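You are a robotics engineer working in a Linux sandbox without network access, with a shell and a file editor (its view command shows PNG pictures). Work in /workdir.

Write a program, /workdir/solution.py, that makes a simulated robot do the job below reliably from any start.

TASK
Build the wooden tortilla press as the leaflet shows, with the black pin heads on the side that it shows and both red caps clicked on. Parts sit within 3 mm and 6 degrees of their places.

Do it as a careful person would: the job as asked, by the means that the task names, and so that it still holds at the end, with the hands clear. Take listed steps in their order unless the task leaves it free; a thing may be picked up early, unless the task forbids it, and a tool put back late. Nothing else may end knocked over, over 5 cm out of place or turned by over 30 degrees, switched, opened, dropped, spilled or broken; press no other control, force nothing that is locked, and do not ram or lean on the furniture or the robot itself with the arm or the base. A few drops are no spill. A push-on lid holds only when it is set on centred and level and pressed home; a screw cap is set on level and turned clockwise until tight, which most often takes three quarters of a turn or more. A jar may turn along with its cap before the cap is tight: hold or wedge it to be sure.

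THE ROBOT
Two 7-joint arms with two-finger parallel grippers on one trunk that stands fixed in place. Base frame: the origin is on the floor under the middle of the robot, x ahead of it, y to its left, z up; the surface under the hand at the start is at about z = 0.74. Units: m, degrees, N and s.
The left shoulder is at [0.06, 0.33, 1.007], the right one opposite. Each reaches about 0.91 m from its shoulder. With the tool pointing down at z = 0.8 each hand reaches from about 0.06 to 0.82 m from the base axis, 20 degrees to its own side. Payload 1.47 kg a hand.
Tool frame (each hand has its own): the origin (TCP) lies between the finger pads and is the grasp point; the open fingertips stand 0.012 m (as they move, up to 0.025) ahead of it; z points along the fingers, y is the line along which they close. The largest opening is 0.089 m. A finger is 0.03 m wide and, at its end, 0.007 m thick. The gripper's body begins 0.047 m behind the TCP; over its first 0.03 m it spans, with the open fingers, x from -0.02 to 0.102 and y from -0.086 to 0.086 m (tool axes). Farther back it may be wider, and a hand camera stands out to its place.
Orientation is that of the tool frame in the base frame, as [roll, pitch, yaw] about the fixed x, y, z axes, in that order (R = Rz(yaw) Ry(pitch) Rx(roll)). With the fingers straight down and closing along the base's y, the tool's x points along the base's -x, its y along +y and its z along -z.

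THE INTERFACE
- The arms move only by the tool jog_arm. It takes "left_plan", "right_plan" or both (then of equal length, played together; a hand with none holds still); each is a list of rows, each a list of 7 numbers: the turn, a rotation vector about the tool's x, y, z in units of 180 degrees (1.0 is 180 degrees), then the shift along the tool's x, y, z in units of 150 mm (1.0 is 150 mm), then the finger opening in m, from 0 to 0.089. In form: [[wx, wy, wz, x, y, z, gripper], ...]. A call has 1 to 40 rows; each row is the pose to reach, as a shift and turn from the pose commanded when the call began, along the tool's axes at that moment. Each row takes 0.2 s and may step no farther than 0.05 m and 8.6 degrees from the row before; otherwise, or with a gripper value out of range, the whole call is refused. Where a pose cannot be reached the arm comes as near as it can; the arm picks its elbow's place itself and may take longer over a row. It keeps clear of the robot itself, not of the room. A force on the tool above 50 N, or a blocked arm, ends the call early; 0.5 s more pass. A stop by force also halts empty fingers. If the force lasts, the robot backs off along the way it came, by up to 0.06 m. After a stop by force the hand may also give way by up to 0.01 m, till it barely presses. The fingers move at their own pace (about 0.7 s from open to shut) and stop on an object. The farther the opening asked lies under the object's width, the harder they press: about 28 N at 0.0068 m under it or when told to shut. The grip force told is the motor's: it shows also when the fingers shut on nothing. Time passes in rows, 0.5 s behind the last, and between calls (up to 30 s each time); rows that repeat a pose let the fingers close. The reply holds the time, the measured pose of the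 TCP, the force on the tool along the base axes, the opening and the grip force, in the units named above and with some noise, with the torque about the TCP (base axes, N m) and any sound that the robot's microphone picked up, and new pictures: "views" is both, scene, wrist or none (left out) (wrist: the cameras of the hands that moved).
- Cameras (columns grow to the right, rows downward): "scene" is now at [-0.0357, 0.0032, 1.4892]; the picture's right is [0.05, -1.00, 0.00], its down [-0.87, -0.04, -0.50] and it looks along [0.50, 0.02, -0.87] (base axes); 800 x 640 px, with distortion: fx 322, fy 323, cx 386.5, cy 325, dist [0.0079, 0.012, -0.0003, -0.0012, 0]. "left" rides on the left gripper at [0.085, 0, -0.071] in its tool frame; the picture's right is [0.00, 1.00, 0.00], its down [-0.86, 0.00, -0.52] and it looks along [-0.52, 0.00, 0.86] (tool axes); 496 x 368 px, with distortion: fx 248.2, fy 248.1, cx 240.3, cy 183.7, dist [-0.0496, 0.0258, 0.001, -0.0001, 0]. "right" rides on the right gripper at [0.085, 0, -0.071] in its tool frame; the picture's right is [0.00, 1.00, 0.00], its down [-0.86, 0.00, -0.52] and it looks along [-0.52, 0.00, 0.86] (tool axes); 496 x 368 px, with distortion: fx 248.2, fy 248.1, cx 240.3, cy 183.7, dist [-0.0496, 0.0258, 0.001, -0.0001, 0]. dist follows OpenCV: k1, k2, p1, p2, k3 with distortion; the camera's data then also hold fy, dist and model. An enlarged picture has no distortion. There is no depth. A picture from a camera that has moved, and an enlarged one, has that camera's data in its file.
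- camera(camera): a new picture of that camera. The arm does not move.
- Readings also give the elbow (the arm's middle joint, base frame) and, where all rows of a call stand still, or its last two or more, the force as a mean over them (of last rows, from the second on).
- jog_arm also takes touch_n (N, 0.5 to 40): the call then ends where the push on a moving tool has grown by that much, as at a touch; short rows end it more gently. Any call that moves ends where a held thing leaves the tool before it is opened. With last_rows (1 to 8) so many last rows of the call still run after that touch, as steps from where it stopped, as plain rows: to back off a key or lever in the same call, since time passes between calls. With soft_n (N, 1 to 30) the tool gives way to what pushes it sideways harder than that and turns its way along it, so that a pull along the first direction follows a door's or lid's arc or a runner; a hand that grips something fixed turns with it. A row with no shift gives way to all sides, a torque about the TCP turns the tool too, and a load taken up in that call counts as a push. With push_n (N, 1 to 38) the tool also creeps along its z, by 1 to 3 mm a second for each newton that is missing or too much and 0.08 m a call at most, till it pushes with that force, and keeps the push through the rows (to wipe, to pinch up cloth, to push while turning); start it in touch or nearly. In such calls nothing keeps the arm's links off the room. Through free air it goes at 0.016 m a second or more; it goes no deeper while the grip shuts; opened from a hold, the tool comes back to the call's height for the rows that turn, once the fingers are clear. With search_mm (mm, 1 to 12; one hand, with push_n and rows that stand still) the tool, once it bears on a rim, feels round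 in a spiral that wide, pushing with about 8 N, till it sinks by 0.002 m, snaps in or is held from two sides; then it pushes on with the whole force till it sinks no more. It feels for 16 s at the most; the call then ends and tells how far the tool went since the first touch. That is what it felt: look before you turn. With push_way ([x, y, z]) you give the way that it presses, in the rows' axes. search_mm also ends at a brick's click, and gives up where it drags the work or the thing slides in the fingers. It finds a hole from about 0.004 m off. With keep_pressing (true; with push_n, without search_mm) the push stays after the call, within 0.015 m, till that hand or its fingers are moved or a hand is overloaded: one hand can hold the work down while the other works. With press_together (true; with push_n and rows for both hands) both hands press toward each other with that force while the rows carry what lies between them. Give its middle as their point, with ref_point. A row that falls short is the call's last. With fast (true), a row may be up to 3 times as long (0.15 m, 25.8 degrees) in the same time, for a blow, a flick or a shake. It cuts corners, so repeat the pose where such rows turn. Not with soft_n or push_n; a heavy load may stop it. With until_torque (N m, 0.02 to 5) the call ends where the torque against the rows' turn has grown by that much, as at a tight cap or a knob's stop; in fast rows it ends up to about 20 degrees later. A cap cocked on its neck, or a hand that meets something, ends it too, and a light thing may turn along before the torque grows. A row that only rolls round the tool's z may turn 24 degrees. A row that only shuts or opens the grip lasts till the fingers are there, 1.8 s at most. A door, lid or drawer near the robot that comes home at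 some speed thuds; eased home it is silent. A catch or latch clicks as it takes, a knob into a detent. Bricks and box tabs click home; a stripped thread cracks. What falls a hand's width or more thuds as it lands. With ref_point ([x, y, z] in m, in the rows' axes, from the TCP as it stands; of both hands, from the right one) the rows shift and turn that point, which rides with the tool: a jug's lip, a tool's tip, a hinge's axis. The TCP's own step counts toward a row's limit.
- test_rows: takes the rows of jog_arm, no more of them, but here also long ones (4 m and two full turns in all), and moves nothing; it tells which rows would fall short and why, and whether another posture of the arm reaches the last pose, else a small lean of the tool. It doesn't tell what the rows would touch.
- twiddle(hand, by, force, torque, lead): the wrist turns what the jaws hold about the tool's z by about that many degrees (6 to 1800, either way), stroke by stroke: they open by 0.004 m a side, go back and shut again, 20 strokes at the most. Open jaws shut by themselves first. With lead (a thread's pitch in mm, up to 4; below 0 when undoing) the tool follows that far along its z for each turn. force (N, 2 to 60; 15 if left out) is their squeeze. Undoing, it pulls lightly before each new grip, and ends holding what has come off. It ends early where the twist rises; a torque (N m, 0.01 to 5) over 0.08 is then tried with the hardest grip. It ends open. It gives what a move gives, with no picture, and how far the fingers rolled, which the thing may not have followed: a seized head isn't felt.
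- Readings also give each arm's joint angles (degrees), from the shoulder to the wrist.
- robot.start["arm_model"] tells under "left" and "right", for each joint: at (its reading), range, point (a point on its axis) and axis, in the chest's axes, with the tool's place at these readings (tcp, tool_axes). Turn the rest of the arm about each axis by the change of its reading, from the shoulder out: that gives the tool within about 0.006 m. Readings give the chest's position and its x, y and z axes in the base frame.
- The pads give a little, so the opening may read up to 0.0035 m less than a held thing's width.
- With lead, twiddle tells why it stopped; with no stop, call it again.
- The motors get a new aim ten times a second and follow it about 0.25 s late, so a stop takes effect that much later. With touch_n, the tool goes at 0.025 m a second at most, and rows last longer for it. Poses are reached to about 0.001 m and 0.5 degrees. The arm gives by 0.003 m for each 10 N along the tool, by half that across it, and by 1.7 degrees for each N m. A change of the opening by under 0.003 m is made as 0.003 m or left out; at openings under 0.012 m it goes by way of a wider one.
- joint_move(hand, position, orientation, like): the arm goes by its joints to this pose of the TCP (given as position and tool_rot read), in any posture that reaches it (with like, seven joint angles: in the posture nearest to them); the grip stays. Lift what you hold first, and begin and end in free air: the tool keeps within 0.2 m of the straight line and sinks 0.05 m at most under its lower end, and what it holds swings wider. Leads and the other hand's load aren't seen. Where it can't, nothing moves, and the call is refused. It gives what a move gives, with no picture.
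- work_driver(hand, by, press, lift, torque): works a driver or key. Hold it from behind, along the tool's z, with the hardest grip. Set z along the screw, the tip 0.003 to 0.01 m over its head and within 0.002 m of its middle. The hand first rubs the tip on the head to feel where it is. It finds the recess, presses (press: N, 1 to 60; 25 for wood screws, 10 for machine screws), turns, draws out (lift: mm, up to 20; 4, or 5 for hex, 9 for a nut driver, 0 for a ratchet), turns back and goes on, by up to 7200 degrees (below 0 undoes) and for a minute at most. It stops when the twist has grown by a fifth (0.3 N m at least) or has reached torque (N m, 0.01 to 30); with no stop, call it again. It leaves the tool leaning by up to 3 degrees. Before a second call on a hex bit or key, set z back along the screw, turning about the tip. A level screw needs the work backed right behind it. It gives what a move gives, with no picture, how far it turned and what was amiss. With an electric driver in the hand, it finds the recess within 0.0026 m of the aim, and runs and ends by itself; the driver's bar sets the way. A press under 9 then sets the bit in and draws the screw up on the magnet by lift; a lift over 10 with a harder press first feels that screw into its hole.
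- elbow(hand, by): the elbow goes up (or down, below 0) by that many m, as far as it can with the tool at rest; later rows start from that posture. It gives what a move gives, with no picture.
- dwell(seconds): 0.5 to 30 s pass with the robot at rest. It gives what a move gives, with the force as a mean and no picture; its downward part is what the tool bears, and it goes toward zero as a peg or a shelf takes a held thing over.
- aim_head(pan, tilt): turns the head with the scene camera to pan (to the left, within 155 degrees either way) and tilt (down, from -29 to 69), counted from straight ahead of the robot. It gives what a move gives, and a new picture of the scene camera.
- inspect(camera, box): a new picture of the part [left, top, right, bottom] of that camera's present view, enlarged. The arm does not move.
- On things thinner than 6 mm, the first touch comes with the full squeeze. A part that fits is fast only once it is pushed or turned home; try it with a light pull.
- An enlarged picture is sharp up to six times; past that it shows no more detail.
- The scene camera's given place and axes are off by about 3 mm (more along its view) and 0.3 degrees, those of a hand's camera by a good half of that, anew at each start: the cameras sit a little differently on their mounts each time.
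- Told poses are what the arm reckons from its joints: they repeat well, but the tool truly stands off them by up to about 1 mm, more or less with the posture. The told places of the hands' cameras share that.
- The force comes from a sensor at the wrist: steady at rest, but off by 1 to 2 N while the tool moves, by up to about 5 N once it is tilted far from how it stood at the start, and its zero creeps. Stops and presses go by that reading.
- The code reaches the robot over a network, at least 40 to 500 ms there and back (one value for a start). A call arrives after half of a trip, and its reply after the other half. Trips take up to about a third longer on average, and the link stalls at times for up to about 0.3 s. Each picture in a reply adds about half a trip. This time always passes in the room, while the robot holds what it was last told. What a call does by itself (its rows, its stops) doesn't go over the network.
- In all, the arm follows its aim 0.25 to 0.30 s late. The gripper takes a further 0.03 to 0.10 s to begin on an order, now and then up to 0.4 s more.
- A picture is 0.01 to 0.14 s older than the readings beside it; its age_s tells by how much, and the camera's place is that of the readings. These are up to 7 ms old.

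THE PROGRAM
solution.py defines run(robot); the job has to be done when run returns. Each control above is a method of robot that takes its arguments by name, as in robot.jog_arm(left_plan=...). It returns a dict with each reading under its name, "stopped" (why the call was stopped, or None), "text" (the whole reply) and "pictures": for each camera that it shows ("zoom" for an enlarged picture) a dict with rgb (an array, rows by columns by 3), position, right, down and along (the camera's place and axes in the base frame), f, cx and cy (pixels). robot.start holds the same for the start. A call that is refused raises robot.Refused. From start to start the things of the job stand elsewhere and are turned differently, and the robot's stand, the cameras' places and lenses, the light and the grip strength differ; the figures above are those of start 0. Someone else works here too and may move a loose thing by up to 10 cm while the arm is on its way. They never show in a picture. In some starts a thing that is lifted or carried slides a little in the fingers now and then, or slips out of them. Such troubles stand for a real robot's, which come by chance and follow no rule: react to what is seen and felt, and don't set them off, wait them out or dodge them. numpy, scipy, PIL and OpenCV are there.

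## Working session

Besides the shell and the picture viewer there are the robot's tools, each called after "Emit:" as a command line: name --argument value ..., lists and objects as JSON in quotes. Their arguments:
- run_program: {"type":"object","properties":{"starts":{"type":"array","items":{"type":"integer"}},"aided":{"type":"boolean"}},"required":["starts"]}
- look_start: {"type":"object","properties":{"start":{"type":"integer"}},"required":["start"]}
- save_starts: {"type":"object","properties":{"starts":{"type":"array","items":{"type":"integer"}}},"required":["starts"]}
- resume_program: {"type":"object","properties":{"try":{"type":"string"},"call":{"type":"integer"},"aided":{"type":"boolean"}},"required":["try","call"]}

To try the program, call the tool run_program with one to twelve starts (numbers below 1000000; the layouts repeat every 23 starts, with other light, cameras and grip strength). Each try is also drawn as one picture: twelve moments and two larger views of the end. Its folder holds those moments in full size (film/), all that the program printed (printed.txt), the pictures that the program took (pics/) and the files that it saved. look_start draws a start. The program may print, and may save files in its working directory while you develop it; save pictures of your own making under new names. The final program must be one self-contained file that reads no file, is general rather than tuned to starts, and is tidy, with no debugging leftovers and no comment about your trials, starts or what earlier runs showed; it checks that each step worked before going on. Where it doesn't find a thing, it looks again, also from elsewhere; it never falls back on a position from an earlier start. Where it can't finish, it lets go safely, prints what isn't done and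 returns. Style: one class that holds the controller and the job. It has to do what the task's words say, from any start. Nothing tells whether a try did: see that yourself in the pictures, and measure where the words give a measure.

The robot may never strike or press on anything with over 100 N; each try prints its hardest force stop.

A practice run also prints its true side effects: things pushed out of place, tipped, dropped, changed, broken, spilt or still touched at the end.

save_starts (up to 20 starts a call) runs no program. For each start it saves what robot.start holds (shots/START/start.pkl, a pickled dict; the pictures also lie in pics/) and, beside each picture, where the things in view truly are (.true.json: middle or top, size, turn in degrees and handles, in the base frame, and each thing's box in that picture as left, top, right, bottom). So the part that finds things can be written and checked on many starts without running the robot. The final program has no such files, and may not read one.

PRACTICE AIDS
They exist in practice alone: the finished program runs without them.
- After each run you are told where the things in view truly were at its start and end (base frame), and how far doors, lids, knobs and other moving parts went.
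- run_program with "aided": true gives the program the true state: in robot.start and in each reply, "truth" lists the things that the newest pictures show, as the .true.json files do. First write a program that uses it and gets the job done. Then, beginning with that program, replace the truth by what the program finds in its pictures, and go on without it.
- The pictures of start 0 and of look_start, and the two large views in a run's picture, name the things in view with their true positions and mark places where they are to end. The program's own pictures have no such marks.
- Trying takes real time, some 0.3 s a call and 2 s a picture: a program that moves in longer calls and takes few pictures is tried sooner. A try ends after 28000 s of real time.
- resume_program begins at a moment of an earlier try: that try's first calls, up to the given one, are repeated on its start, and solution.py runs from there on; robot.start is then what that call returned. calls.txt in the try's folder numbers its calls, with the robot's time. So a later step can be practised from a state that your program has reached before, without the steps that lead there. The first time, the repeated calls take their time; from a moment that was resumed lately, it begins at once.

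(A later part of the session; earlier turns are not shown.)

View /workdir/pics/m.png

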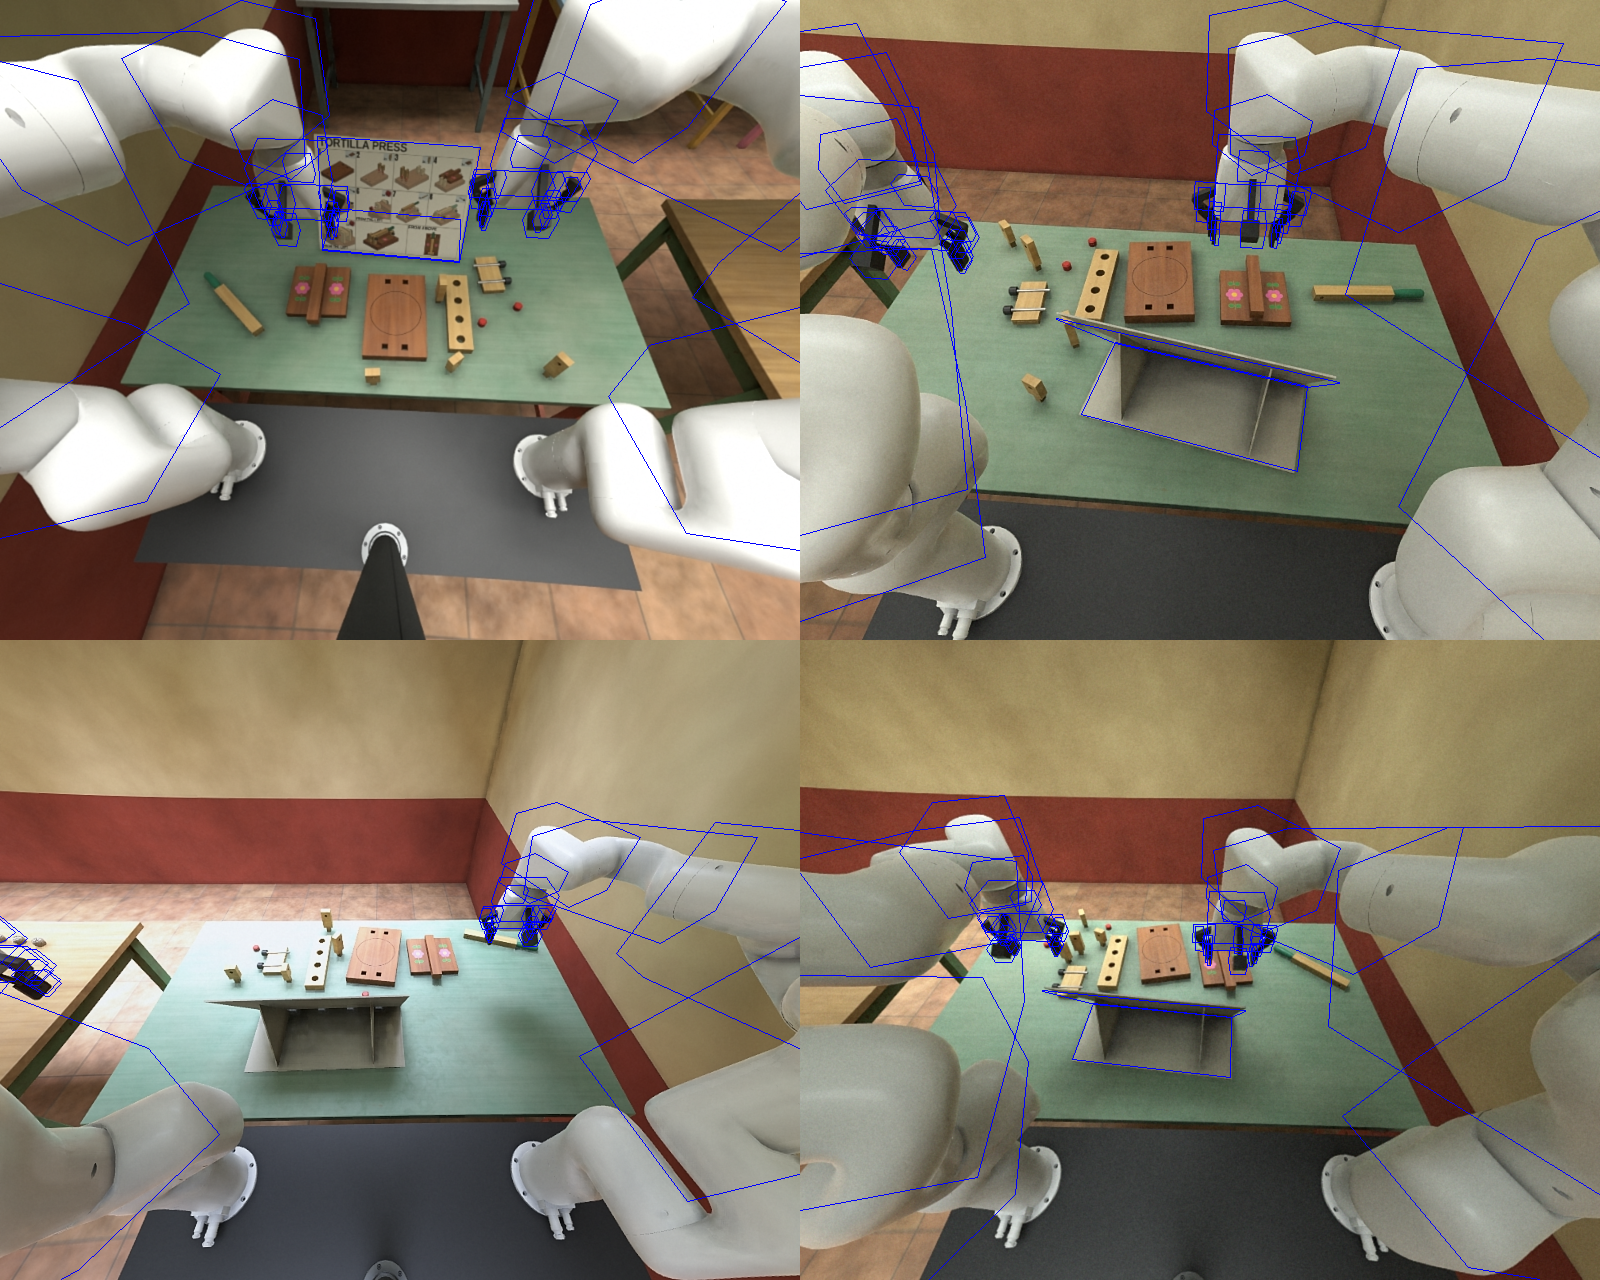

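```bash
cd /workdir; ls -la . dev runs; cat dev/geo.py
```

```text
.:
total 60
drwxr-xr-x  7 agent agent  4096 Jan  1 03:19 .
drwxr-xr-x 22 root  root   4096 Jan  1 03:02 ..
drwxr-xr-x  2 agent agent  4096 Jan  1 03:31 dev
drwxr-xr-x  2 agent agent  4096 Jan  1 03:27 pics
drwxr-xr-x  5 agent agent  4096 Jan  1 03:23 runs
drwxr-xr-x 30 agent agent  4096 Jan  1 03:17 shots
-rw-r--r--  1 agent agent 32721 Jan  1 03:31 solution.py
drwxr-xr-x  3 agent agent  4096 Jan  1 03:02 start0

dev:
total 100
drwxr-xr-x 2 agent agent  4096 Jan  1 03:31 .
drwxr-xr-x 7 agent agent  4096 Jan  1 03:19 ..
-rw-r--r-- 1 agent agent  2953 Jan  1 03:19 base.py
-rw-r--r-- 1 agent agent  2324 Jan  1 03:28 c1.py
-rw-r--r-- 1 agent agent  1613 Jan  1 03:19 e1.py
-rw-r--r-- 1 agent agent  1271 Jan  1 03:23 e2.py
-rw-r--r-- 1 agent agent  1800 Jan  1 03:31 e3.py
-rw-r--r-- 1 agent agent 12611 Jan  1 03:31 geo.py
-rw-r--r-- 1 agent agent  2027 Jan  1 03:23 kin.py
-rw-r--r-- 1 agent agent  2008 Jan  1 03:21 m1.py
-rw-r--r-- 1 agent agent  2411 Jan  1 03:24 m2.py
-rw-r--r-- 1 agent agent  1176 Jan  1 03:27 m3.py
-rw-r--r-- 1 agent agent  2592 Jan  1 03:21 meas.py
-rwxr-xr-x 1 agent agent    55 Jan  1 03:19 mk
-rw-r--r-- 1 agent agent   493 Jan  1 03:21 mont.py
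-rw-r--r-- 1 agent agent 16757 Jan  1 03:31 motion.py
-rw-r--r-- 1 agent agent   948 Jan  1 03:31 t1.py
-rw-r--r-- 1 agent agent  1553 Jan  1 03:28 util.py

runs:
total 20
drwxr-xr-x 5 agent agent 4096 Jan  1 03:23 .
drwxr-xr-x 7 agent agent 4096 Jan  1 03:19 ..
drwxr-xr-x 4 agent agent 4096 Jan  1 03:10 001_start0
drwxr-xr-x 4 agent agent 4096 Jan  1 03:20 004_start0
drwxr-xr-x 4 agent agent 4096 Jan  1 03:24 005_start0
"""Builds the wooden tortilla press with both arms.

Every part is known by its shape. The cameras find the parts by fitting these shapes to the
pictures, an arm model picks grips and paths that touch nothing else, and each joint is aimed
by measuring the held part and its seat in the same picture. Lengths are in m unless marked.
"""
import itertools
from types import SimpleNamespace as Record

import cv2
import numpy as np
from scipy.ndimage import map_coordinates
from scipy.spatial.transform import Rotation

MM = 1e-3
TABLE = 0.74
HANDS = ("left", "right")
X, Y, Z = np.eye(3)
GREEN, PALE, BROWN, RED, DARK, GREY, TEAL = range(7)


# ---------------------------------------------------------------- poses

def shift(x=0.0, y=0.0, z=0.0):
    pose = np.eye(4)
    pose[:3, 3] = x, y, z
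    return pose


def turn(axis, degrees):
    pose = np.eye(4)
    pose[:3, :3] = Rotation.from_rotvec(unit(axis) * np.radians(degrees)).as_matrix()
    return pose


def frame(origin, y, z):
    """The pose (or poses) with this origin and these y and z axes."""
    columns = np.stack(np.broadcast_arrays(np.cross(y, z), y, z, origin), -1)
    pose = np.tile(np.eye(4), columns.shape[:-2] + (1, 1))
    pose[..., :3, :] = columns
    return pose


def nudge(step):
    """The pose for a shift step[:3] and a rotation vector step[3:]."""
    pose = shift(*step[:3])
    pose[:3, :3] = Rotation.from_rotvec(step[3:]).as_matrix()
    return pose


def between(a, b):
    """The shift and rotation vector that lead from pose a to pose b, in a's axes."""
    delta = inverse(a) @ b
    return np.concatenate([delta[:3, 3], Rotation.from_matrix(delta[:3, :3]).as_rotvec()])


def inverse(pose):
    return np.linalg.inv(pose)


def carry(pose, points):
    return points @ np.swapaxes(pose[..., :3, :3], -1, -2) + pose[..., None, :3, 3]


def length(v):
    return np.linalg.norm(v, axis=-1)


def unit(v):
    return np.asarray(v, float) / np.maximum(length(v), 1e-12)[..., None]


def spread(low, high, step):
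    """The middles of equal pieces of the range, each about step long."""
    count = max(1, int(round((high - low) / step)))
    return low + (np.arange(count) + 0.5) * (high - low) / count


# ---------------------------------------------------------------- shapes (given in mm)
# A piece has a bounding box, edge points (place, direction, the normals on both sides, whether
# it is a crease) and skin points (place, normal, colour, area).

def edge_points(places, along, side_a, side_b, crease=True):
    columns = [np.broadcast_to(c, np.shape(places)) for c in (places, along, side_a, side_b)]
    return np.column_stack(columns + [np.full(len(places), float(crease))])


def block(xs, ys, zs, colour, pose=np.eye(4)):
    bounds = np.array([xs, ys, zs], float)
    middle, half = bounds.mean(1), (bounds[:, 1] - bounds[:, 0]) / 2
    edges, skin = [], []
    for i, j, k in ((0, 1, 2), (1, 2, 0), (2, 0, 1)):
        u, v, w = np.eye(3)[[i, j, k]]
        run = spread(-half[i], half[i], max(2.0, half[i] / 14))[:, None] * u
        for a, b in itertools.product((-1, 1), repeat=2):
            edges.append(edge_points(middle + run + a * half * v + b * half * w, u, a * v, b * w))
        step = max(5.0, half.max() / 6)
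        face = [a * v + b * w for a in spread(-half[j], half[j], step)
                for b in spread(-half[k], half[k], step)]
        area = 4 * half[j] * half[k] / len(face)
        skin += [[*(middle + s * half * u + p), *(s * u), colour, area]
                 for p in face for s in (-1, 1)]
    edges, skin = np.vstack(edges), np.array(skin)
    edges[:, :12] = (edges[:, :12].reshape(-1, 4, 3) @ pose[:3, :3].T).reshape(-1, 12)
    skin[:, :6] = (skin[:, :6].reshape(-1, 2, 3) @ pose[:3, :3].T).reshape(-1, 6)
    return Record(pose=pose @ shift(*middle * MM), half=half * MM, edges=edges, skin=skin)


def lathe(profile, colour, axis=Z, foot=(0, 0, 0)):
    """A turned piece; the profile lists (height, radius) from one end to the other."""
    across = unit(np.cross(axis, Y))
    angles = np.radians(np.arange(0, 360, 7.5))[:, None]
    ring = lambda a: np.cos(a) * across + np.sin(a) * np.cross(axis, across)
    out, half_step = ring(angles), np.radians(3.75)
    path = np.array([(profile[0][0], 0), *profile, (profile[-1][0], 0)], float)
    slopes = unit(np.diff(path, axis=0))
    normal = lambda k, radial: slopes[k, 0] * radial - slopes[k, 1] * axis
    edges, skin = [], []
    for k in range(len(slopes)):
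        (h0, r0), (h1, r1) = path[k], path[k + 1]
        if k:
            crease = slopes[k] @ slopes[k - 1] < 0.9
            edges.append(edge_points(foot + h0 * axis + r0 * out, np.cross(axis, out),
                                     normal(k - 1, out), normal(k, out), crease))
        span = length(path[k + 1] - path[k])
        for t in spread(0, 1, max(2.0, span / 24) / span) if h1 > h0 else []:
            places = foot + (h0 + t * (h1 - h0)) * axis + (r0 + t * (r1 - r0)) * out
            edges.append(edge_points(places, slopes[k, 0] * axis + slopes[k, 1] * out,
                                     normal(k, ring(angles - half_step)),
                                     normal(k, ring(angles + half_step)), False))
        bands = spread(0, 1, max(5.0, span / 8) / span)
        for t in bands:
            radius = r0 + t * (r1 - r0)
            places = foot + (h0 + t * (h1 - h0)) * axis + radius * out[::4]
            area = np.pi * radius * span / len(bands) / 6
            skin.append(np.column_stack([places, normal(k, out[::4]), [[colour, area]] * 12]))
    low, high, radius = path[0, 0], path[-1, 0], path[:, 1].max()
    half = np.where(np.abs(axis) > 0.5, (high - low) / 2, radius)
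    return Record(pose=shift(*(foot + axis * (low + high) / 2) * MM), half=half * MM,
                  edges=np.vstack(edges), skin=np.vstack(skin))


def round_mark(middle, normal, radius):
    u = unit(np.cross(normal, X))
    angles = np.radians(np.arange(0, 360, 15))[:, None]
    out = np.cos(angles) * u + np.sin(angles) * np.cross(normal, u)
    return edge_points(middle + radius * out, np.cross(normal, out), normal, normal)


def square_mark(middle, half):
    run = spread(-half, half, 2.0)[:, None]
    return np.vstack([edge_points(middle + run * u + half * np.cross(Z, u), u, Z, Z)
                      for u in (X, Y, -X, -Y)])


def shape(pieces, marks=()):
    """Joins pieces and the outlines of holes in the first of them to one thing."""
    edges = np.vstack([p.edges for p in pieces] + list(marks))
    skin = np.vstack([p.skin for p in pieces])
    edge_of = [i for i, p in enumerate(pieces) for _ in p.edges]
    return Record(
        poses=np.array([p.pose for p in pieces]), halves=np.array([p.half for p in pieces]),
        edge=edges[:, :3] * MM, along=edges[:, 3:6], side_a=edges[:, 6:9], side_b=edges[:, 9:12],
        crease=edges[:, 12] > 0, edge_of=np.array(edge_of + [0] * (len(edges) - len(edge_of))),
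        skin=skin[:, :3] * MM, normal=skin[:, 3:6], colour=skin[:, 6].astype(int),
        area=skin[:, 7], skin_of=np.array([i for i, p in enumerate(pieces) for _ in p.skin]),
        colours=np.array([int(p.skin[0, 6]) for p in pieces]))


def bore(x, z, half_width):
    return [round_mark(np.array([x, s * half_width, z]), s * Y, 4.7) for s in (-1, 1)]


def post(height, bore_height):
    return shape([block((-17, 17), (-9, 9), (24, height), PALE),
                  block((-7.5, 7.5), (-7.5, 7.5), (0, 24), PALE)], bore(0, bore_height, 9))


# The press's frame is the board's: x toward the hinge, the pin heads toward -y. Posts, lid and
# lever share these axes. A pin's z runs from under its head to its tip, a cap's into its mouth.
SHAPES = {
    "board": shape([block((-125, 125), (-80, 80), (0, 28), BROWN)],
                   [square_mark(np.array([x, y, 28]), 8.05)
                    for x in (-100, 100) for y in (-24.8, 24.8)]),
    "short post": post(72, 56),
    "tall post": post(98, 80),
    "lid": shape([block((-70, 114), (-15, 15), (20, 44), BROWN),
                  block((-78, 82), (-80, 80), (0, 20), BROWN)], bore(100, 32, 15)),
    "lever": shape([block((-117, 70), (-15, 15), (0, 24), PALE),
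                    lathe([(70, 9), (95, 11.5), (132, 11.5), (141, 8), (145, 3)], TEAL, X,
                          (0, 0, 12))], bore(-100, 12, 15)),
    "pin": shape([lathe([(-18, 8), (-15, 11), (0, 11)], DARK),
                  lathe([(0, 4), (77.7, 4), (79, 2.7)], GREY)]),
    "cap": shape([lathe([(0, 11), (15, 11), (18, 8)], RED)]),
    "block": shape([block((-115, 115), (-30, 30), (0, 26), PALE)],
                   [round_mark(np.array([x, 0, 26]), Z, 11.2) for x in (-87, -29, 29, 87)]),
    "rest": shape([block((-60, 60), (-30, 30), (0, 17), PALE)]),
    "leaflet": shape([block((-2, 0), (-210, 210), (0, 304), GREY, turn(Y, -30)),
                      block((-183, -2), (-210, 210), (0, 2), GREY)]),
}


def hand_boxes(opening):
    """Boxes (x, y, z ranges in mm, tool frame) that hold the gripper; its fingers come first."""
    inner = opening / MM / 2
    link = inner - 9
    tip = np.sqrt(55 ** 2 - link ** 2) - 30
    elbow = 74 - 0.1 * (tip - 12) + 0.55 * (inner - 22)
    sides = [((-15, 15), (inner, inner + 7), (tip - 38, tip)),
             ((-15, 15), (inner + 7, inner + 13), (tip - 38, tip - 10)),
             ((-17, 17), (inner, inner + 19), (tip - 62, tip - 34)),
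             ((-17, 17), (inner + 19, inner + 37), (-75, tip - 48)),
             ((-8, 8), (40, elbow), (-90, tip - 63))]
    boxes = [(x, sorted(s * np.array(y)), z) for x, y, z in sides for s in (-1, 1)]
    boxes += [((-22, 28), (-56, 56), (-80, -48)), ((-38, 38), (-55, 55), (-150, -80)),
              ((-53, -30), (-22, 22), (-118, -80)), ((70, 106), (-15, 15), (-99, -64)),
              ((36, 75), (-6, 6), (-122, -88))]
    return np.array(boxes, float) * MM


# ---------------------------------------------------------------- boxes and cameras

def solids(things):
    """The boxes of these things, as poses and half sizes."""
    if not things:
        return np.zeros((0, 4, 4)), np.zeros((0, 3))
    return (np.concatenate([t.pose @ t.shape.poses for t in things]),
            np.concatenate([t.shape.halves for t in things]))


def box_set(ranges):
    """Poses and half sizes of boxes that are given by their x, y and z ranges."""
    return frame(ranges.mean(-1), Y, Z), (ranges[..., 1] - ranges[..., 0]) / 2


def box_gaps(poses_a, halves_a, poses_b, halves_b):
    """How far paired boxes are apart at least, by their separating axes; below 0 they overlap."""
    a, b = np.swapaxes(poses_a[:, :3, :3], 1, 2), np.swapaxes(poses_b[:, :3, :3], 1, 2)
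    axes = np.concatenate([a, b, np.cross(a[:, :, None], b[:, None]).reshape(-1, 9, 3)], 1)
    apart = np.abs(axes @ (poses_b - poses_a)[:, :3, 3:])
    for poses, halves in ((poses_a, halves_a), (poses_b, halves_b)):
        apart -= np.abs(axes @ poses[:, :3, :3]) @ halves[..., None]
    size = length(axes)
    return np.where(size > 1e-3, apart[..., 0] / np.maximum(size, 1e-3), -np.inf).max(1)


def clearance(poses, halves, fixed_poses, fixed_halves, cap=0.03):
    """The least gap, up to cap, between each row of moving boxes and a set of fixed boxes."""
    least = np.full(len(poses), cap)
    local = carry(inverse(fixed_poses), poses[..., :3, 3].reshape(-1, 3))
    rough = length(np.maximum(np.abs(local) - fixed_halves[:, None], 0))
    near = rough.reshape(len(fixed_poses), *poses.shape[:2]) < length(halves) + cap
    fixed, row, box = np.nonzero(near)
    np.minimum.at(least, row, box_gaps(poses[row, box], halves[box],
                                       fixed_poses[fixed], fixed_halves[fixed]))
    return least


def ray_entries(eye, points, poses, halves):
    """For each box and point: at which share of the way from the eye it is entered, or inf."""
    into = inverse(poses)
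    start = carry(into, eye[None])
    way = carry(into, points) - start
    way[np.abs(way) < 1e-12] = 1e-12
    a, b = (-halves[:, None] - start) / way, (halves[:, None] - start) / way
    near, far = np.minimum(a, b).max(-1), np.maximum(a, b).min(-1)
    return np.where((near < far) & (far > 0), near, np.inf)


def project(view, points):
    """Pixels and depths of points in a view."""
    local = (points - view.pose[:3, 3]) @ view.pose[:3, :3]
    depth = local[..., 2]
    return local[..., :2] / np.maximum(depth, 1e-3)[..., None] * view.f + view.centre, depth


def rays(view, pixels):
    """The ways along which pixels look, each one unit deep."""
    flat = (pixels - view.centre) / view.f
    return np.concatenate([flat, np.ones_like(flat[..., :1])], -1) @ view.pose[:3, :3].T
```

```bash
cd /workdir; cat dev/motion.py; cat dev/util.py; cat dev/e3.py; cat dev/mk; cat dev/mont.py
```

```text
# Boxes round the arm's links (x, y, z ranges) in the frames that PressBuilder.link_boxes sets up.
LINKS = np.array([((-60, 105), (-85, 85), (60, 350)), ((-55, 130), (-85, 85), (-55, 170)),
                  ((-55, 55), (-75, 75), (-190, 50)), ((-50, 125), (-55, 55), (-55, 50)),
                  ((31, 121), (-45, 45), (50, 97))]) * MM
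DOWN = turn(Y, 180)


class PressBuilder:
    """The controller and the job."""

    def __init__(self, robot):
        self.robot = robot
        self.state = robot.start
        self.random = np.random.default_rng(0)
        self.things = []
        self.table = None
        self.opening = {h: min(0.089, self.state[h + "_width"]) for h in HANDS}
        self.load = dict.fromkeys(HANDS)
        self.arms = {h: self.read_arm(robot.start["arm_model"][h]) for h in HANDS}
        self.lenses = {name: dict(p) for name, p in robot.start["pictures"].items()}
        self.mounts = {h: inverse(self.tool(h)) @ self.camera_pose(self.lenses[h]) for h in HANDS}
        self.mount_errors = {h: np.zeros(3) for h in HANDS}
        self.table_tints = {}

    # ------------------------------------------------------------ readings

    def tool(self, hand):
        pose = shift(*self.state[hand + "_position"])
        pose[:3, :3] = Rotation.from_euler("xyz", self.state[hand + "_tool_rot"], True).as_matrix()
        return pose

    def joints(self, hand):
        return np.radians(self.state[hand + "_joint angles"])

    def force(self, hand):
        return np.array(self.state[hand + "_wrist_force"])

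    def width(self, hand):
        return self.state[hand + "_width"]

    def take_in(self, reply):
        self.state = reply
        for hand in HANDS:
            if self.load[hand]:
                self.load[hand].pose = self.tool(hand) @ self.load[hand].in_hand
        return reply["stopped"]

    # ------------------------------------------------------------ arm model

    def read_arm(self, model):
        chest = frame(self.state["chest position"], *np.array(self.state["chest axes"])[1:])
        axes = unit(np.array(model["axis"]) @ chest[:3, :3].T)
        tool = shift(*model["tcp"])
        tool[:3, :3] = Rotation.from_matrix(np.array(model["tool_axes"]).T).as_matrix()
        return Record(at=np.radians(model["at"]), limits=np.radians(model["range"]), axes=axes,
                      points=carry(chest, np.array(model["point"])), tool=chest @ tool,
                      spins=np.cross(np.eye(3), axes[:, None]))

    def chain(self, hand, joints):
        """For rows of joint angles: the tool's pose and each joint's point and axis."""
        arm = self.arms[hand]
        change = (joints - arm.at)[..., None, None]
        turns = np.eye(3) + np.sin(change) * arm.spins + (1 - np.cos(change)) * arm.spins @ arm.spins
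        link = np.tile(np.eye(4), (len(joints), 1, 1))
        points, axes = np.empty((2, len(joints), 7, 3))
        for j in range(7):
            points[:, j] = link[:, :3, :3] @ arm.points[j] + link[:, :3, 3]
            axes[:, j] = link[:, :3, :3] @ arm.axes[j]
            link[:, :3, :3] = link[:, :3, :3] @ turns[:, j]
            link[:, :3, 3] = points[:, j] - link[:, :3, :3] @ arm.points[j]
        return link @ arm.tool, points, axes

    def solve(self, hand, poses, swivel=0.0, seeds=None):
        """Joint angles for tool poses with the third joint fixed, and the strain of each posture
        (inf where the pose is out of reach)."""
        arm = self.arms[hand]
        if seeds is None:
            way = poses[:, :3, 3] - 0.25 * poses[:, :3, 2] - arm.points[0]
            joints = np.tile([0, 0.2, swivel, 1.7, 0, 1.6, 0], (len(poses), 1))
            joints[:, 0] = np.arctan2(way[:, 1], way[:, 0]) * arm.axes[0, 2] - swivel
        else:
            joints = seeds.copy()
        low, high = arm.limits.T + [[0.1], [-0.1]]
        low[[3, 5]], high[3] = np.radians([36, 25]), np.radians(168)
        miss, busy = np.ones(len(poses)), np.arange(len(poses))
        for count in range(40):
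            tools, points, axes = self.chain(hand, joints[busy])
            twist = poses[busy, :3, :3] @ np.swapaxes(tools[:, :3, :3], 1, 2)
            if count == 0:
                local = np.swapaxes(tools[:, :3, :3], 1, 2) @ poses[:, :3, :3]
                roll = np.arctan2(local[:, 1, 0] - local[:, 0, 1], local[:, 0, 0] + local[:, 1, 1])
                joints[:, 6] += roll * (axes[:, 6] * tools[:, :3, 2]).sum(1)
                continue
            error = np.hstack([(poses[busy] - tools)[:, :3, 3],
                               0.3 * Rotation.from_matrix(twist).as_rotvec()])
            rates = np.concatenate([np.cross(axes, tools[:, None, :3, 3] - points), 0.3 * axes], 2)
            rates[:, 2] = 0
            gram = np.swapaxes(rates, 1, 2) @ rates + 1e-4 * np.eye(6)
            step = (rates @ np.linalg.solve(gram, error[..., None]))[..., 0]
            joints[busy] += step / np.maximum(1, np.abs(step).max(1, keepdims=True) / 0.4)
            joints[:, :6] = np.clip(joints[:, :6], low[:6], high[:6])
            miss[busy] = length(error)
            busy = busy[miss[busy] > 2e-4]
            if not len(busy):
                break
        if seeds is None:
            joints[:, 6] = (joints[:, 6] + np.pi) % (2 * np.pi) - np.pi
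        degrees = np.degrees(joints)
        near_end = [(65 - degrees[:, 3]) / 15, (degrees[:, 3] - 150) / 12, (45 - degrees[:, 5]) / 15,
                    (degrees[:, 5] - 155) / 15, (np.abs(degrees[:, 6]) - 160) / 8,
                    (np.abs(degrees[:, 4]) - 60) / 45]
        strain = (np.maximum(near_end, 0) ** 2).sum(0) + np.abs(joints[:, 2])
        return joints, np.where((miss < 1e-3) & (np.abs(joints[:, 6]) < high[6]), strain, np.inf)

    def link_boxes(self, hand, joints):
        tools, points, axes = self.chain(hand, joints)

        def link(origin, z, toward):
            return frame(origin, unit(np.cross(z, toward - origin)), z)

        along = axes[:, 4] * np.sign((axes[:, 4] * (points[:, 4] - points[:, 3])).sum(1))[:, None]
        wrist = link(points[:, 5], tools[:, :3, 2], points[:, 6])
        links = np.stack([link(points[:, 1], unit(points[:, 2] - points[:, 1]), points[:, 3]),
                          link(points[:, 3], along, points[:, 4]),
                          frame(points[:, 5], axes[:, 5], along), wrist, wrist], 1)
        poses, halves = box_set(LINKS)
        return links @ poses, halves

    def body(self, hand):
        """The arm with its gripper as it stands, as a thing."""
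        links, link_halves = self.link_boxes(hand, self.joints(hand)[None])
        poses, halves = box_set(hand_boxes(self.width(hand)))
        return Record(kind="arm", pose=np.eye(4), hand=hand, shape=Record(
            poses=np.concatenate([self.tool(hand) @ poses, links[0]]),
            halves=np.concatenate([halves, link_halves])))

    # ------------------------------------------------------------ room to move

    def obstacles(self, hand, without=()):
        """The boxes that a hand has to keep off, grown by a margin that suits each."""
        other = HANDS[hand == "left"]
        margins = {"leaflet": 12 * MM, "arm": 6 * MM}
        things = [t for t in self.things if t is not self.load[hand]
                  and not any(t is w for w in without)] + [self.body(other)]
        poses, halves = solids(things)
        halves = halves + np.concatenate(
            [np.full(len(t.shape.halves), margins.get(t.kind, 1.5 * MM)) for t in things])[:, None]
        right, left = (-0.65, 0.65) if self.table is None else self.table.sides + [-0.1, 0.1]
        x, y = self.arms[other].points[0, :2]
        room = [((-1, 2), (-2, 2), (0, TABLE)), ((-1, 2), (left, 2), (0, 3)),
                ((-1, 2), (-2, right), (0, 3)), ((-0.2, 0.07), (-0.07, 0.07), (0, 1.6)),
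                ((x - 0.08, x + 0.08), (y - 0.1, y + 0.1), (0, 1.09))]
        if not self.things:
            room.append(((0.2, 1), (-1, 1), (0, 1.015)))
        room_poses, room_halves = box_set(np.array(room))
        return np.concatenate([poses, room_poses]), np.concatenate([halves, room_halves])

    def hand_room(self, hand, tools, opening, obstacles):
        """The gap round the gripper at these tool poses, less a margin behind the fingertips."""
        poses, halves = box_set(hand_boxes(opening))
        halves[4:] += 3 * MM
        x, y = self.arms[hand].points[0, :2]
        column = box_set(np.array([((x - 0.08, x + 0.08), (y - 0.09, y + 0.09), (0, 1.09))]))
        return clearance(tools[:, None] @ poses, halves,
                         *[np.concatenate(pair) for pair in zip(obstacles, column)])

    def arm_room(self, hand, joints, obstacles):
        return clearance(*self.link_boxes(hand, joints), *obstacles) - 5 * MM

    def path_room(self, hand, joints, obstacles):
        tools = self.chain(hand, joints)[0]
        room = np.minimum(self.hand_room(hand, tools, self.opening[hand], obstacles),
                          self.arm_room(hand, joints, obstacles))
        part = self.load[hand]
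        if part:
            poses = tools[:, None] @ part.in_hand @ part.shape.poses
            room = np.minimum(room, clearance(poses, part.shape.halves, *obstacles))
        return room

    def route(self, hand, goal):
        """Postures that lead to the goal in straight joint moves through free air, or None."""
        start, obstacles = self.joints(hand), self.obstacles(hand)
        ends = self.path_room(hand, np.array([start, goal]), obstacles)
        wanted = min(0.02, ends.min() - 2 * MM)

        def lifted(joints):
            lifts = [joints + np.radians([0, -up, 0, fold, 0, up - fold, 0]) for up, fold in
                     ((8, 0), (16, 0), (26, 0), (38, 0), (30, 25), (50, 0), (50, 35), (70, 50))]
            limits = self.arms[hand].limits
            return [np.clip(q, limits[:, 0] + 0.1, np.minimum(limits[:, 1] - 0.1, 3)) for q in lifts]

        verdicts = {}

        def free(a, b):
            key = a.tobytes() + b.tobytes()
            if key not in verdicts:
                count = int(np.abs((b - a) * [1, 1, 1, 1, 0.6, 0.6, 0.3]).max() / 0.03) + 2
                verdicts[key] = self.path_room(hand, np.linspace(a, b, count), obstacles).min()
            return verdicts[key] >= wanted

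        firsts, lasts = lifted(start), lifted(goal)
        ways = [[]] + [[v] for v in firsts + lasts + lifted((start + goal) / 2)]
        ways += [[v, w] for v in firsts for w in lasts]
        ways = [[start] + way + [goal] for way in ways]
        ways.sort(key=lambda way: length(np.diff(way, axis=0)[:, :6]).sum() + 0.1 * len(way))
        for way in ways:
            legs = list(zip(way, way[1:]))
            if all(free(*leg) for leg in [legs[0]] + legs[:0:-1]):
                return way[1:]
        return None

    # ------------------------------------------------------------ moves

    def swing(self, hand, goal):
        """One straight move of the joints, cut in two where the tool would swing wide."""
        start = self.joints(hand)
        tools = self.chain(hand, np.linspace(start, goal, 11))[0]
        path = tools[:, :3, 3]
        if (length(path - np.linspace(path[0], path[-1], 11)).max() > 0.12
                or path[:, 2].min() < path[[0, -1], 2].min() - 0.03):
            return self.swing(hand, (start + goal) / 2) and self.swing(hand, goal)
        angles = Rotation.from_matrix(tools[-1, :3, :3]).as_euler("xyz", True)
        try:
            return not self.take_in(self.robot.joint_move(
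                hand=hand, position=path[-1].tolist(), orientation=angles.tolist(),
                like=np.degrees(goal).tolist()))
        except self.robot.Refused:
            return False

    def travel(self, hand, goal):
        """Takes the arm to a posture through free air."""
        if np.abs(goal - self.joints(hand)).max() < 0.06:
            return not self.jog(hand, self.chain(hand, goal[None])[0][0])
        way = self.route(hand, goal)
        return way is not None and all(self.swing(hand, joints) for joints in way)

    def jog(self, hand, goal, step=0.02, rest=0, **options):
        """A straight move of the tool in rows of this length; returns why it stopped, or None."""
        while True:
            way = between(self.tool(hand), goal)
            count = int(np.ceil(max(length(way[:3]) / step, length(way[3:]) / 0.1, 1)))
            shares = (list(range(1, count + 1)) + [count] * rest)[:40]
            row = np.concatenate([way[3:] / np.pi, way[:3] / 0.15]) / count
            plan = [(row * k).tolist() + [self.opening[hand]] for k in shares]
            stopped = self.take_in(self.robot.jog_arm(**{hand + "_plan": plan}, **options))
            if stopped or count <= 40 or "out of reach" in self.state["text"]:
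                return stopped

    def set_fingers(self, hand, opening):
        self.opening[hand] = float(np.clip(opening, 0, 0.089))
        plan = [[0.0] * 6 + [self.opening[hand]]] * 2
        self.take_in(self.robot.jog_arm(**{hand + "_plan": plan}))

    def park(self, hand):
        side = np.sign(self.arms[hand].points[0, 1])
        pose = shift(0.29, 0.45 * side, 1.15) @ turn(Z, 90 * side) @ DOWN
        goal = self.solve(hand, pose[None])[0][0]
        return length((pose - self.tool(hand))[:3, 3]) < 0.01 or self.travel(hand, goal)

    def postures(self, hand, tools, opening, obstacles, offsets=()):
        """Joint angles and costs (inf where it can't be done) for working at these tool poses.
        The hand must also have room and reach at the offsets from them; the angles are those at
        the last offset."""
        stations = [np.zeros(3), *offsets]
        wrists = tools[:, :3, 3] - 0.247 * tools[:, :3, 2] - self.arms[hand].points[0]
        depth = (wrists * tools[:, :3, 2]).sum(1)
        aside = np.sqrt(np.maximum(length(wrists) ** 2 - depth ** 2, 0)) - 0.076
        costs = np.where(np.hypot(depth, aside) < 0.648, 0.0, np.inf)
        for offset in stations:
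            live = np.flatnonzero(costs < np.inf)
            room = self.hand_room(hand, shift(*offset) @ tools[live], opening, obstacles)
            tight = np.where(room > 0.8 * MM, np.maximum(1 - room / 0.008, 0) ** 2, np.inf)
            costs[live] = np.maximum(costs[live], tight)
        joints, strains = np.zeros((len(tools), 7)), np.full(len(tools), np.inf)
        for swivel in (0.0, 0.5, -0.5):
            live = np.flatnonzero((costs < np.inf) & (strains == np.inf))
            found, worst = None, np.zeros(len(live))
            for offset in stations[:1] + stations[1:][-1:]:
                if not len(live):
                    break
                found, strain = self.solve(hand, shift(*offset) @ tools[live], swivel, found)
                good = (strain < np.inf) & (self.arm_room(hand, found, obstacles) > 0)
                live, found, worst = live[good], found[good], np.maximum(worst, strain)[good]
            if len(live):
                joints[live], strains[live] = found, worst
        return joints, costs + strains

    def viewpoint(self, hand, target, sights, distances, targets=None):
        """Brings a hand's camera to look at a point along one of the sights (the first is the
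        best), with nothing in between."""
        cameras, ranks = [], []
        for (rank, sight), (far, distance) in itertools.product(enumerate(sights),
                                                                enumerate(distances)):
            sight = unit(sight)
            base = frame(target - distance * sight, unit(np.cross(sight, [0.02, 1, 0.01])), sight)
            cameras += [base @ turn(Z, roll) for roll in range(0, 360, 30)]
            ranks += [0.2 * rank + 0.3 * far] * 12
        cameras = np.array(cameras)
        tools = cameras @ inverse(self.mounts[hand])
        joints, costs = self.postures(hand, tools, self.opening[hand], self.obstacles(hand))
        costs += ranks + 0.1 * np.abs(joints[:, 6] - self.joints(hand)[6])
        others = [self.body(HANDS[hand == "left"])] + [t for t in self.things if t.kind == "leaflet"]
        tries = 0
        for k in np.argsort(costs):
            if costs[k] == np.inf or tries == 4:
                break
            if ray_entries(cameras[k, :3, 3], target[None], *solids(others)).min() < 1:
                continue
            if self.path_room(hand, joints[k:k + 1], self.obstacles(hand))[0] < 0.015:
                continue
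            tries += 1
            if self.travel(hand, joints[k]):
                return True
        return False

    # ------------------------------------------------------------ pictures

    @staticmethod
    def camera_pose(picture):
        along = unit(picture["along"])
        return frame(picture["position"], unit(np.cross(along, picture["right"])), along)
import json,pickle,glob
KIND={'press board':'board','short hinge post':'short post','tall lever post':'tall post','painted press lid':'lid','press lever':'lever','steel pin':'pin','red end cap':'cap','parts block':'block','pin rest':'rest','leaflet':'leaflet'}
np.set_printoptions(precision=3,suppress=True,linewidth=170)
def truth_things(tl):
    out=[]
    for t in tl:
        k=KIND[t['name']]; c=np.array(t['centre']); Rz=turn(Z,t['yaw']+90); C=shift(*c)
        if k=='pin':
            T=C@turn(Z,t['yaw']-90)@turn(Y,90)@shift(0,0,-.0305)
            b=[u for u in tl if u['name']=='press board']
            if b and (np.array(b[0]['centre'])-c)@T[:3,2]<0: T=C@turn(Z,t['yaw']+90)@turn(Y,90)@shift(0,0,-.0305)
        elif k=='leaflet': T=shift(c[0],c[1],TABLE)@turn(Z,t['yaw']-90)@shift(.0895)
        elif t['tilt']>45 and 'post' in k:
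            flat=t['foot_top_z'][1]-t['foot_top_z'][0]<.025
            T=C@turn(Z,t['yaw'])@(turn(X,90)@np.eye(4) if flat else turn(Z,90)@turn(Y,90))@shift(0,0,-t['size'][2]/2)
        else: T=C@Rz@shift({'lid':-.018,'lever':-.014}.get(k,0),0,-t['size'][2]/2)
        out.append(Record(kind=k,shape=SHAPES[k],pose=T))
    return out
def all_truth(n):
    seen={}
    for m in (n,n+23):
      for f in glob.glob(f'/workdir/shots/{m}/pics/*.true.json'):
        for t in json.load(open(f))['things']: seen[(t['name'],round(t['centre'][0],2),round(t['centre'][1],2))]=t
    return list(seen.values())
def load_pic(p):
    c=json.load(open(p+'.json')); c['rgb']=cv2.imread(p+'.png')[:,:,::-1].copy(); return c

def run(robot):
    b=PressBuilder(robot)
    np.set_printoptions(precision=4,suppress=True)
    b.things=truth_things(robot.start['truth'])
    if not any(t.kind=='leaflet' for t in b.things):
        bd=[t for t in b.things if t.kind=='block'][0].pose
        b.things.append(Record(kind='leaflet',shape=SHAPES['leaflet'],pose=shift(0.45,bd[1,3]-.2,TABLE)) if bd[1,3]>0 else Record(kind='leaflet',shape=SHAPES['leaflet'],pose=shift(0.8,0,TABLE)@turn(Z,180)))
    keep=b.things; b.things=[]
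    log=[]
    def snap(r,name):
        log.append((name,dict(r['pictures'][list(r['pictures'])[0]]),{k:v for k,v in b.state.items() if k not in('pictures','truth','arm_model')}))
    for h in HANDS:
        p=b.tool(h)[:3,3]
        if p[2]<1.07: print(b.jog(h,shift(0,0,1.07-p[2])@b.tool(h)))
    for h in HANDS: print('park',b.park(h),b.tool(h)[:3,3])
    r=robot.aim_head(pan=0,tilt=53); b.take_in(r); snap(r,'scene')
    c=r['pictures']['scene']; v=Record(pose=b.camera_pose(c),f=c['f'],centre=np.array([c['cx'],c['cy']]))
    for y0,y1 in ((-.02,.62),(-.62,.02)):
        u=project(v,np.array([(x,y,z) for x in(.21,.9) for y in(y0,y1) for z in(.74,.8)]))[0]
        snap(robot.inspect(camera='scene',box=[*np.maximum(u.min(0),0).astype(int).tolist(),*np.minimum(u.max(0),[800,640]).astype(int).tolist()]),'scene')
    b.things=keep
    bx=[t for t in b.things if t.kind=='board'][0].pose[:3,3]
    for h,s in (('left',1),('right',-1)):
        print('view',b.viewpoint(h,np.array([bx[0],bx[1]+.25*s,TABLE]),[(0,0,-1),(.2,0,-1),(.4,0,-1)],[.36,.32]),b.tool(h)[:3,3],np.degrees(b.joints(h)))
        snap(robot.camera(camera=h),h)
        snap(robot.inspect(camera=h,box=[110,170,380,368]),h)
        print(b.park(h))
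    pickle.dump((log,{k:v for k,v in robot.start.items()}),open('survey.pkl','wb'))
#!/bin/bash
cd /workdir/dev; cat "$@" > ../solution.py
import sys
from PIL import Image, ImageDraw
out,cols=sys.argv[1],int(sys.argv[2]); fs=sys.argv[3:]
sc=1.0
if fs[0].startswith('x'): sc=float(fs[0][1:]); fs=fs[1:]
ims=[Image.open(f).convert('RGB') for f in fs]
w,h=ims[0].size; w=int(w*sc);h=int(h*sc)
W=Image.new('RGB',(w*cols,h*((len(ims)+cols-1)//cols)))
for i,im in enumerate(ims):
    im=im.resize((w,h),Image.LANCZOS); ImageDraw.Draw(im).text((3,3),fs[i].split('/')[-1],fill=(255,255,0)); W.paste(im,((i%cols)*w,(i//cols)*h))
W.save(out)
```

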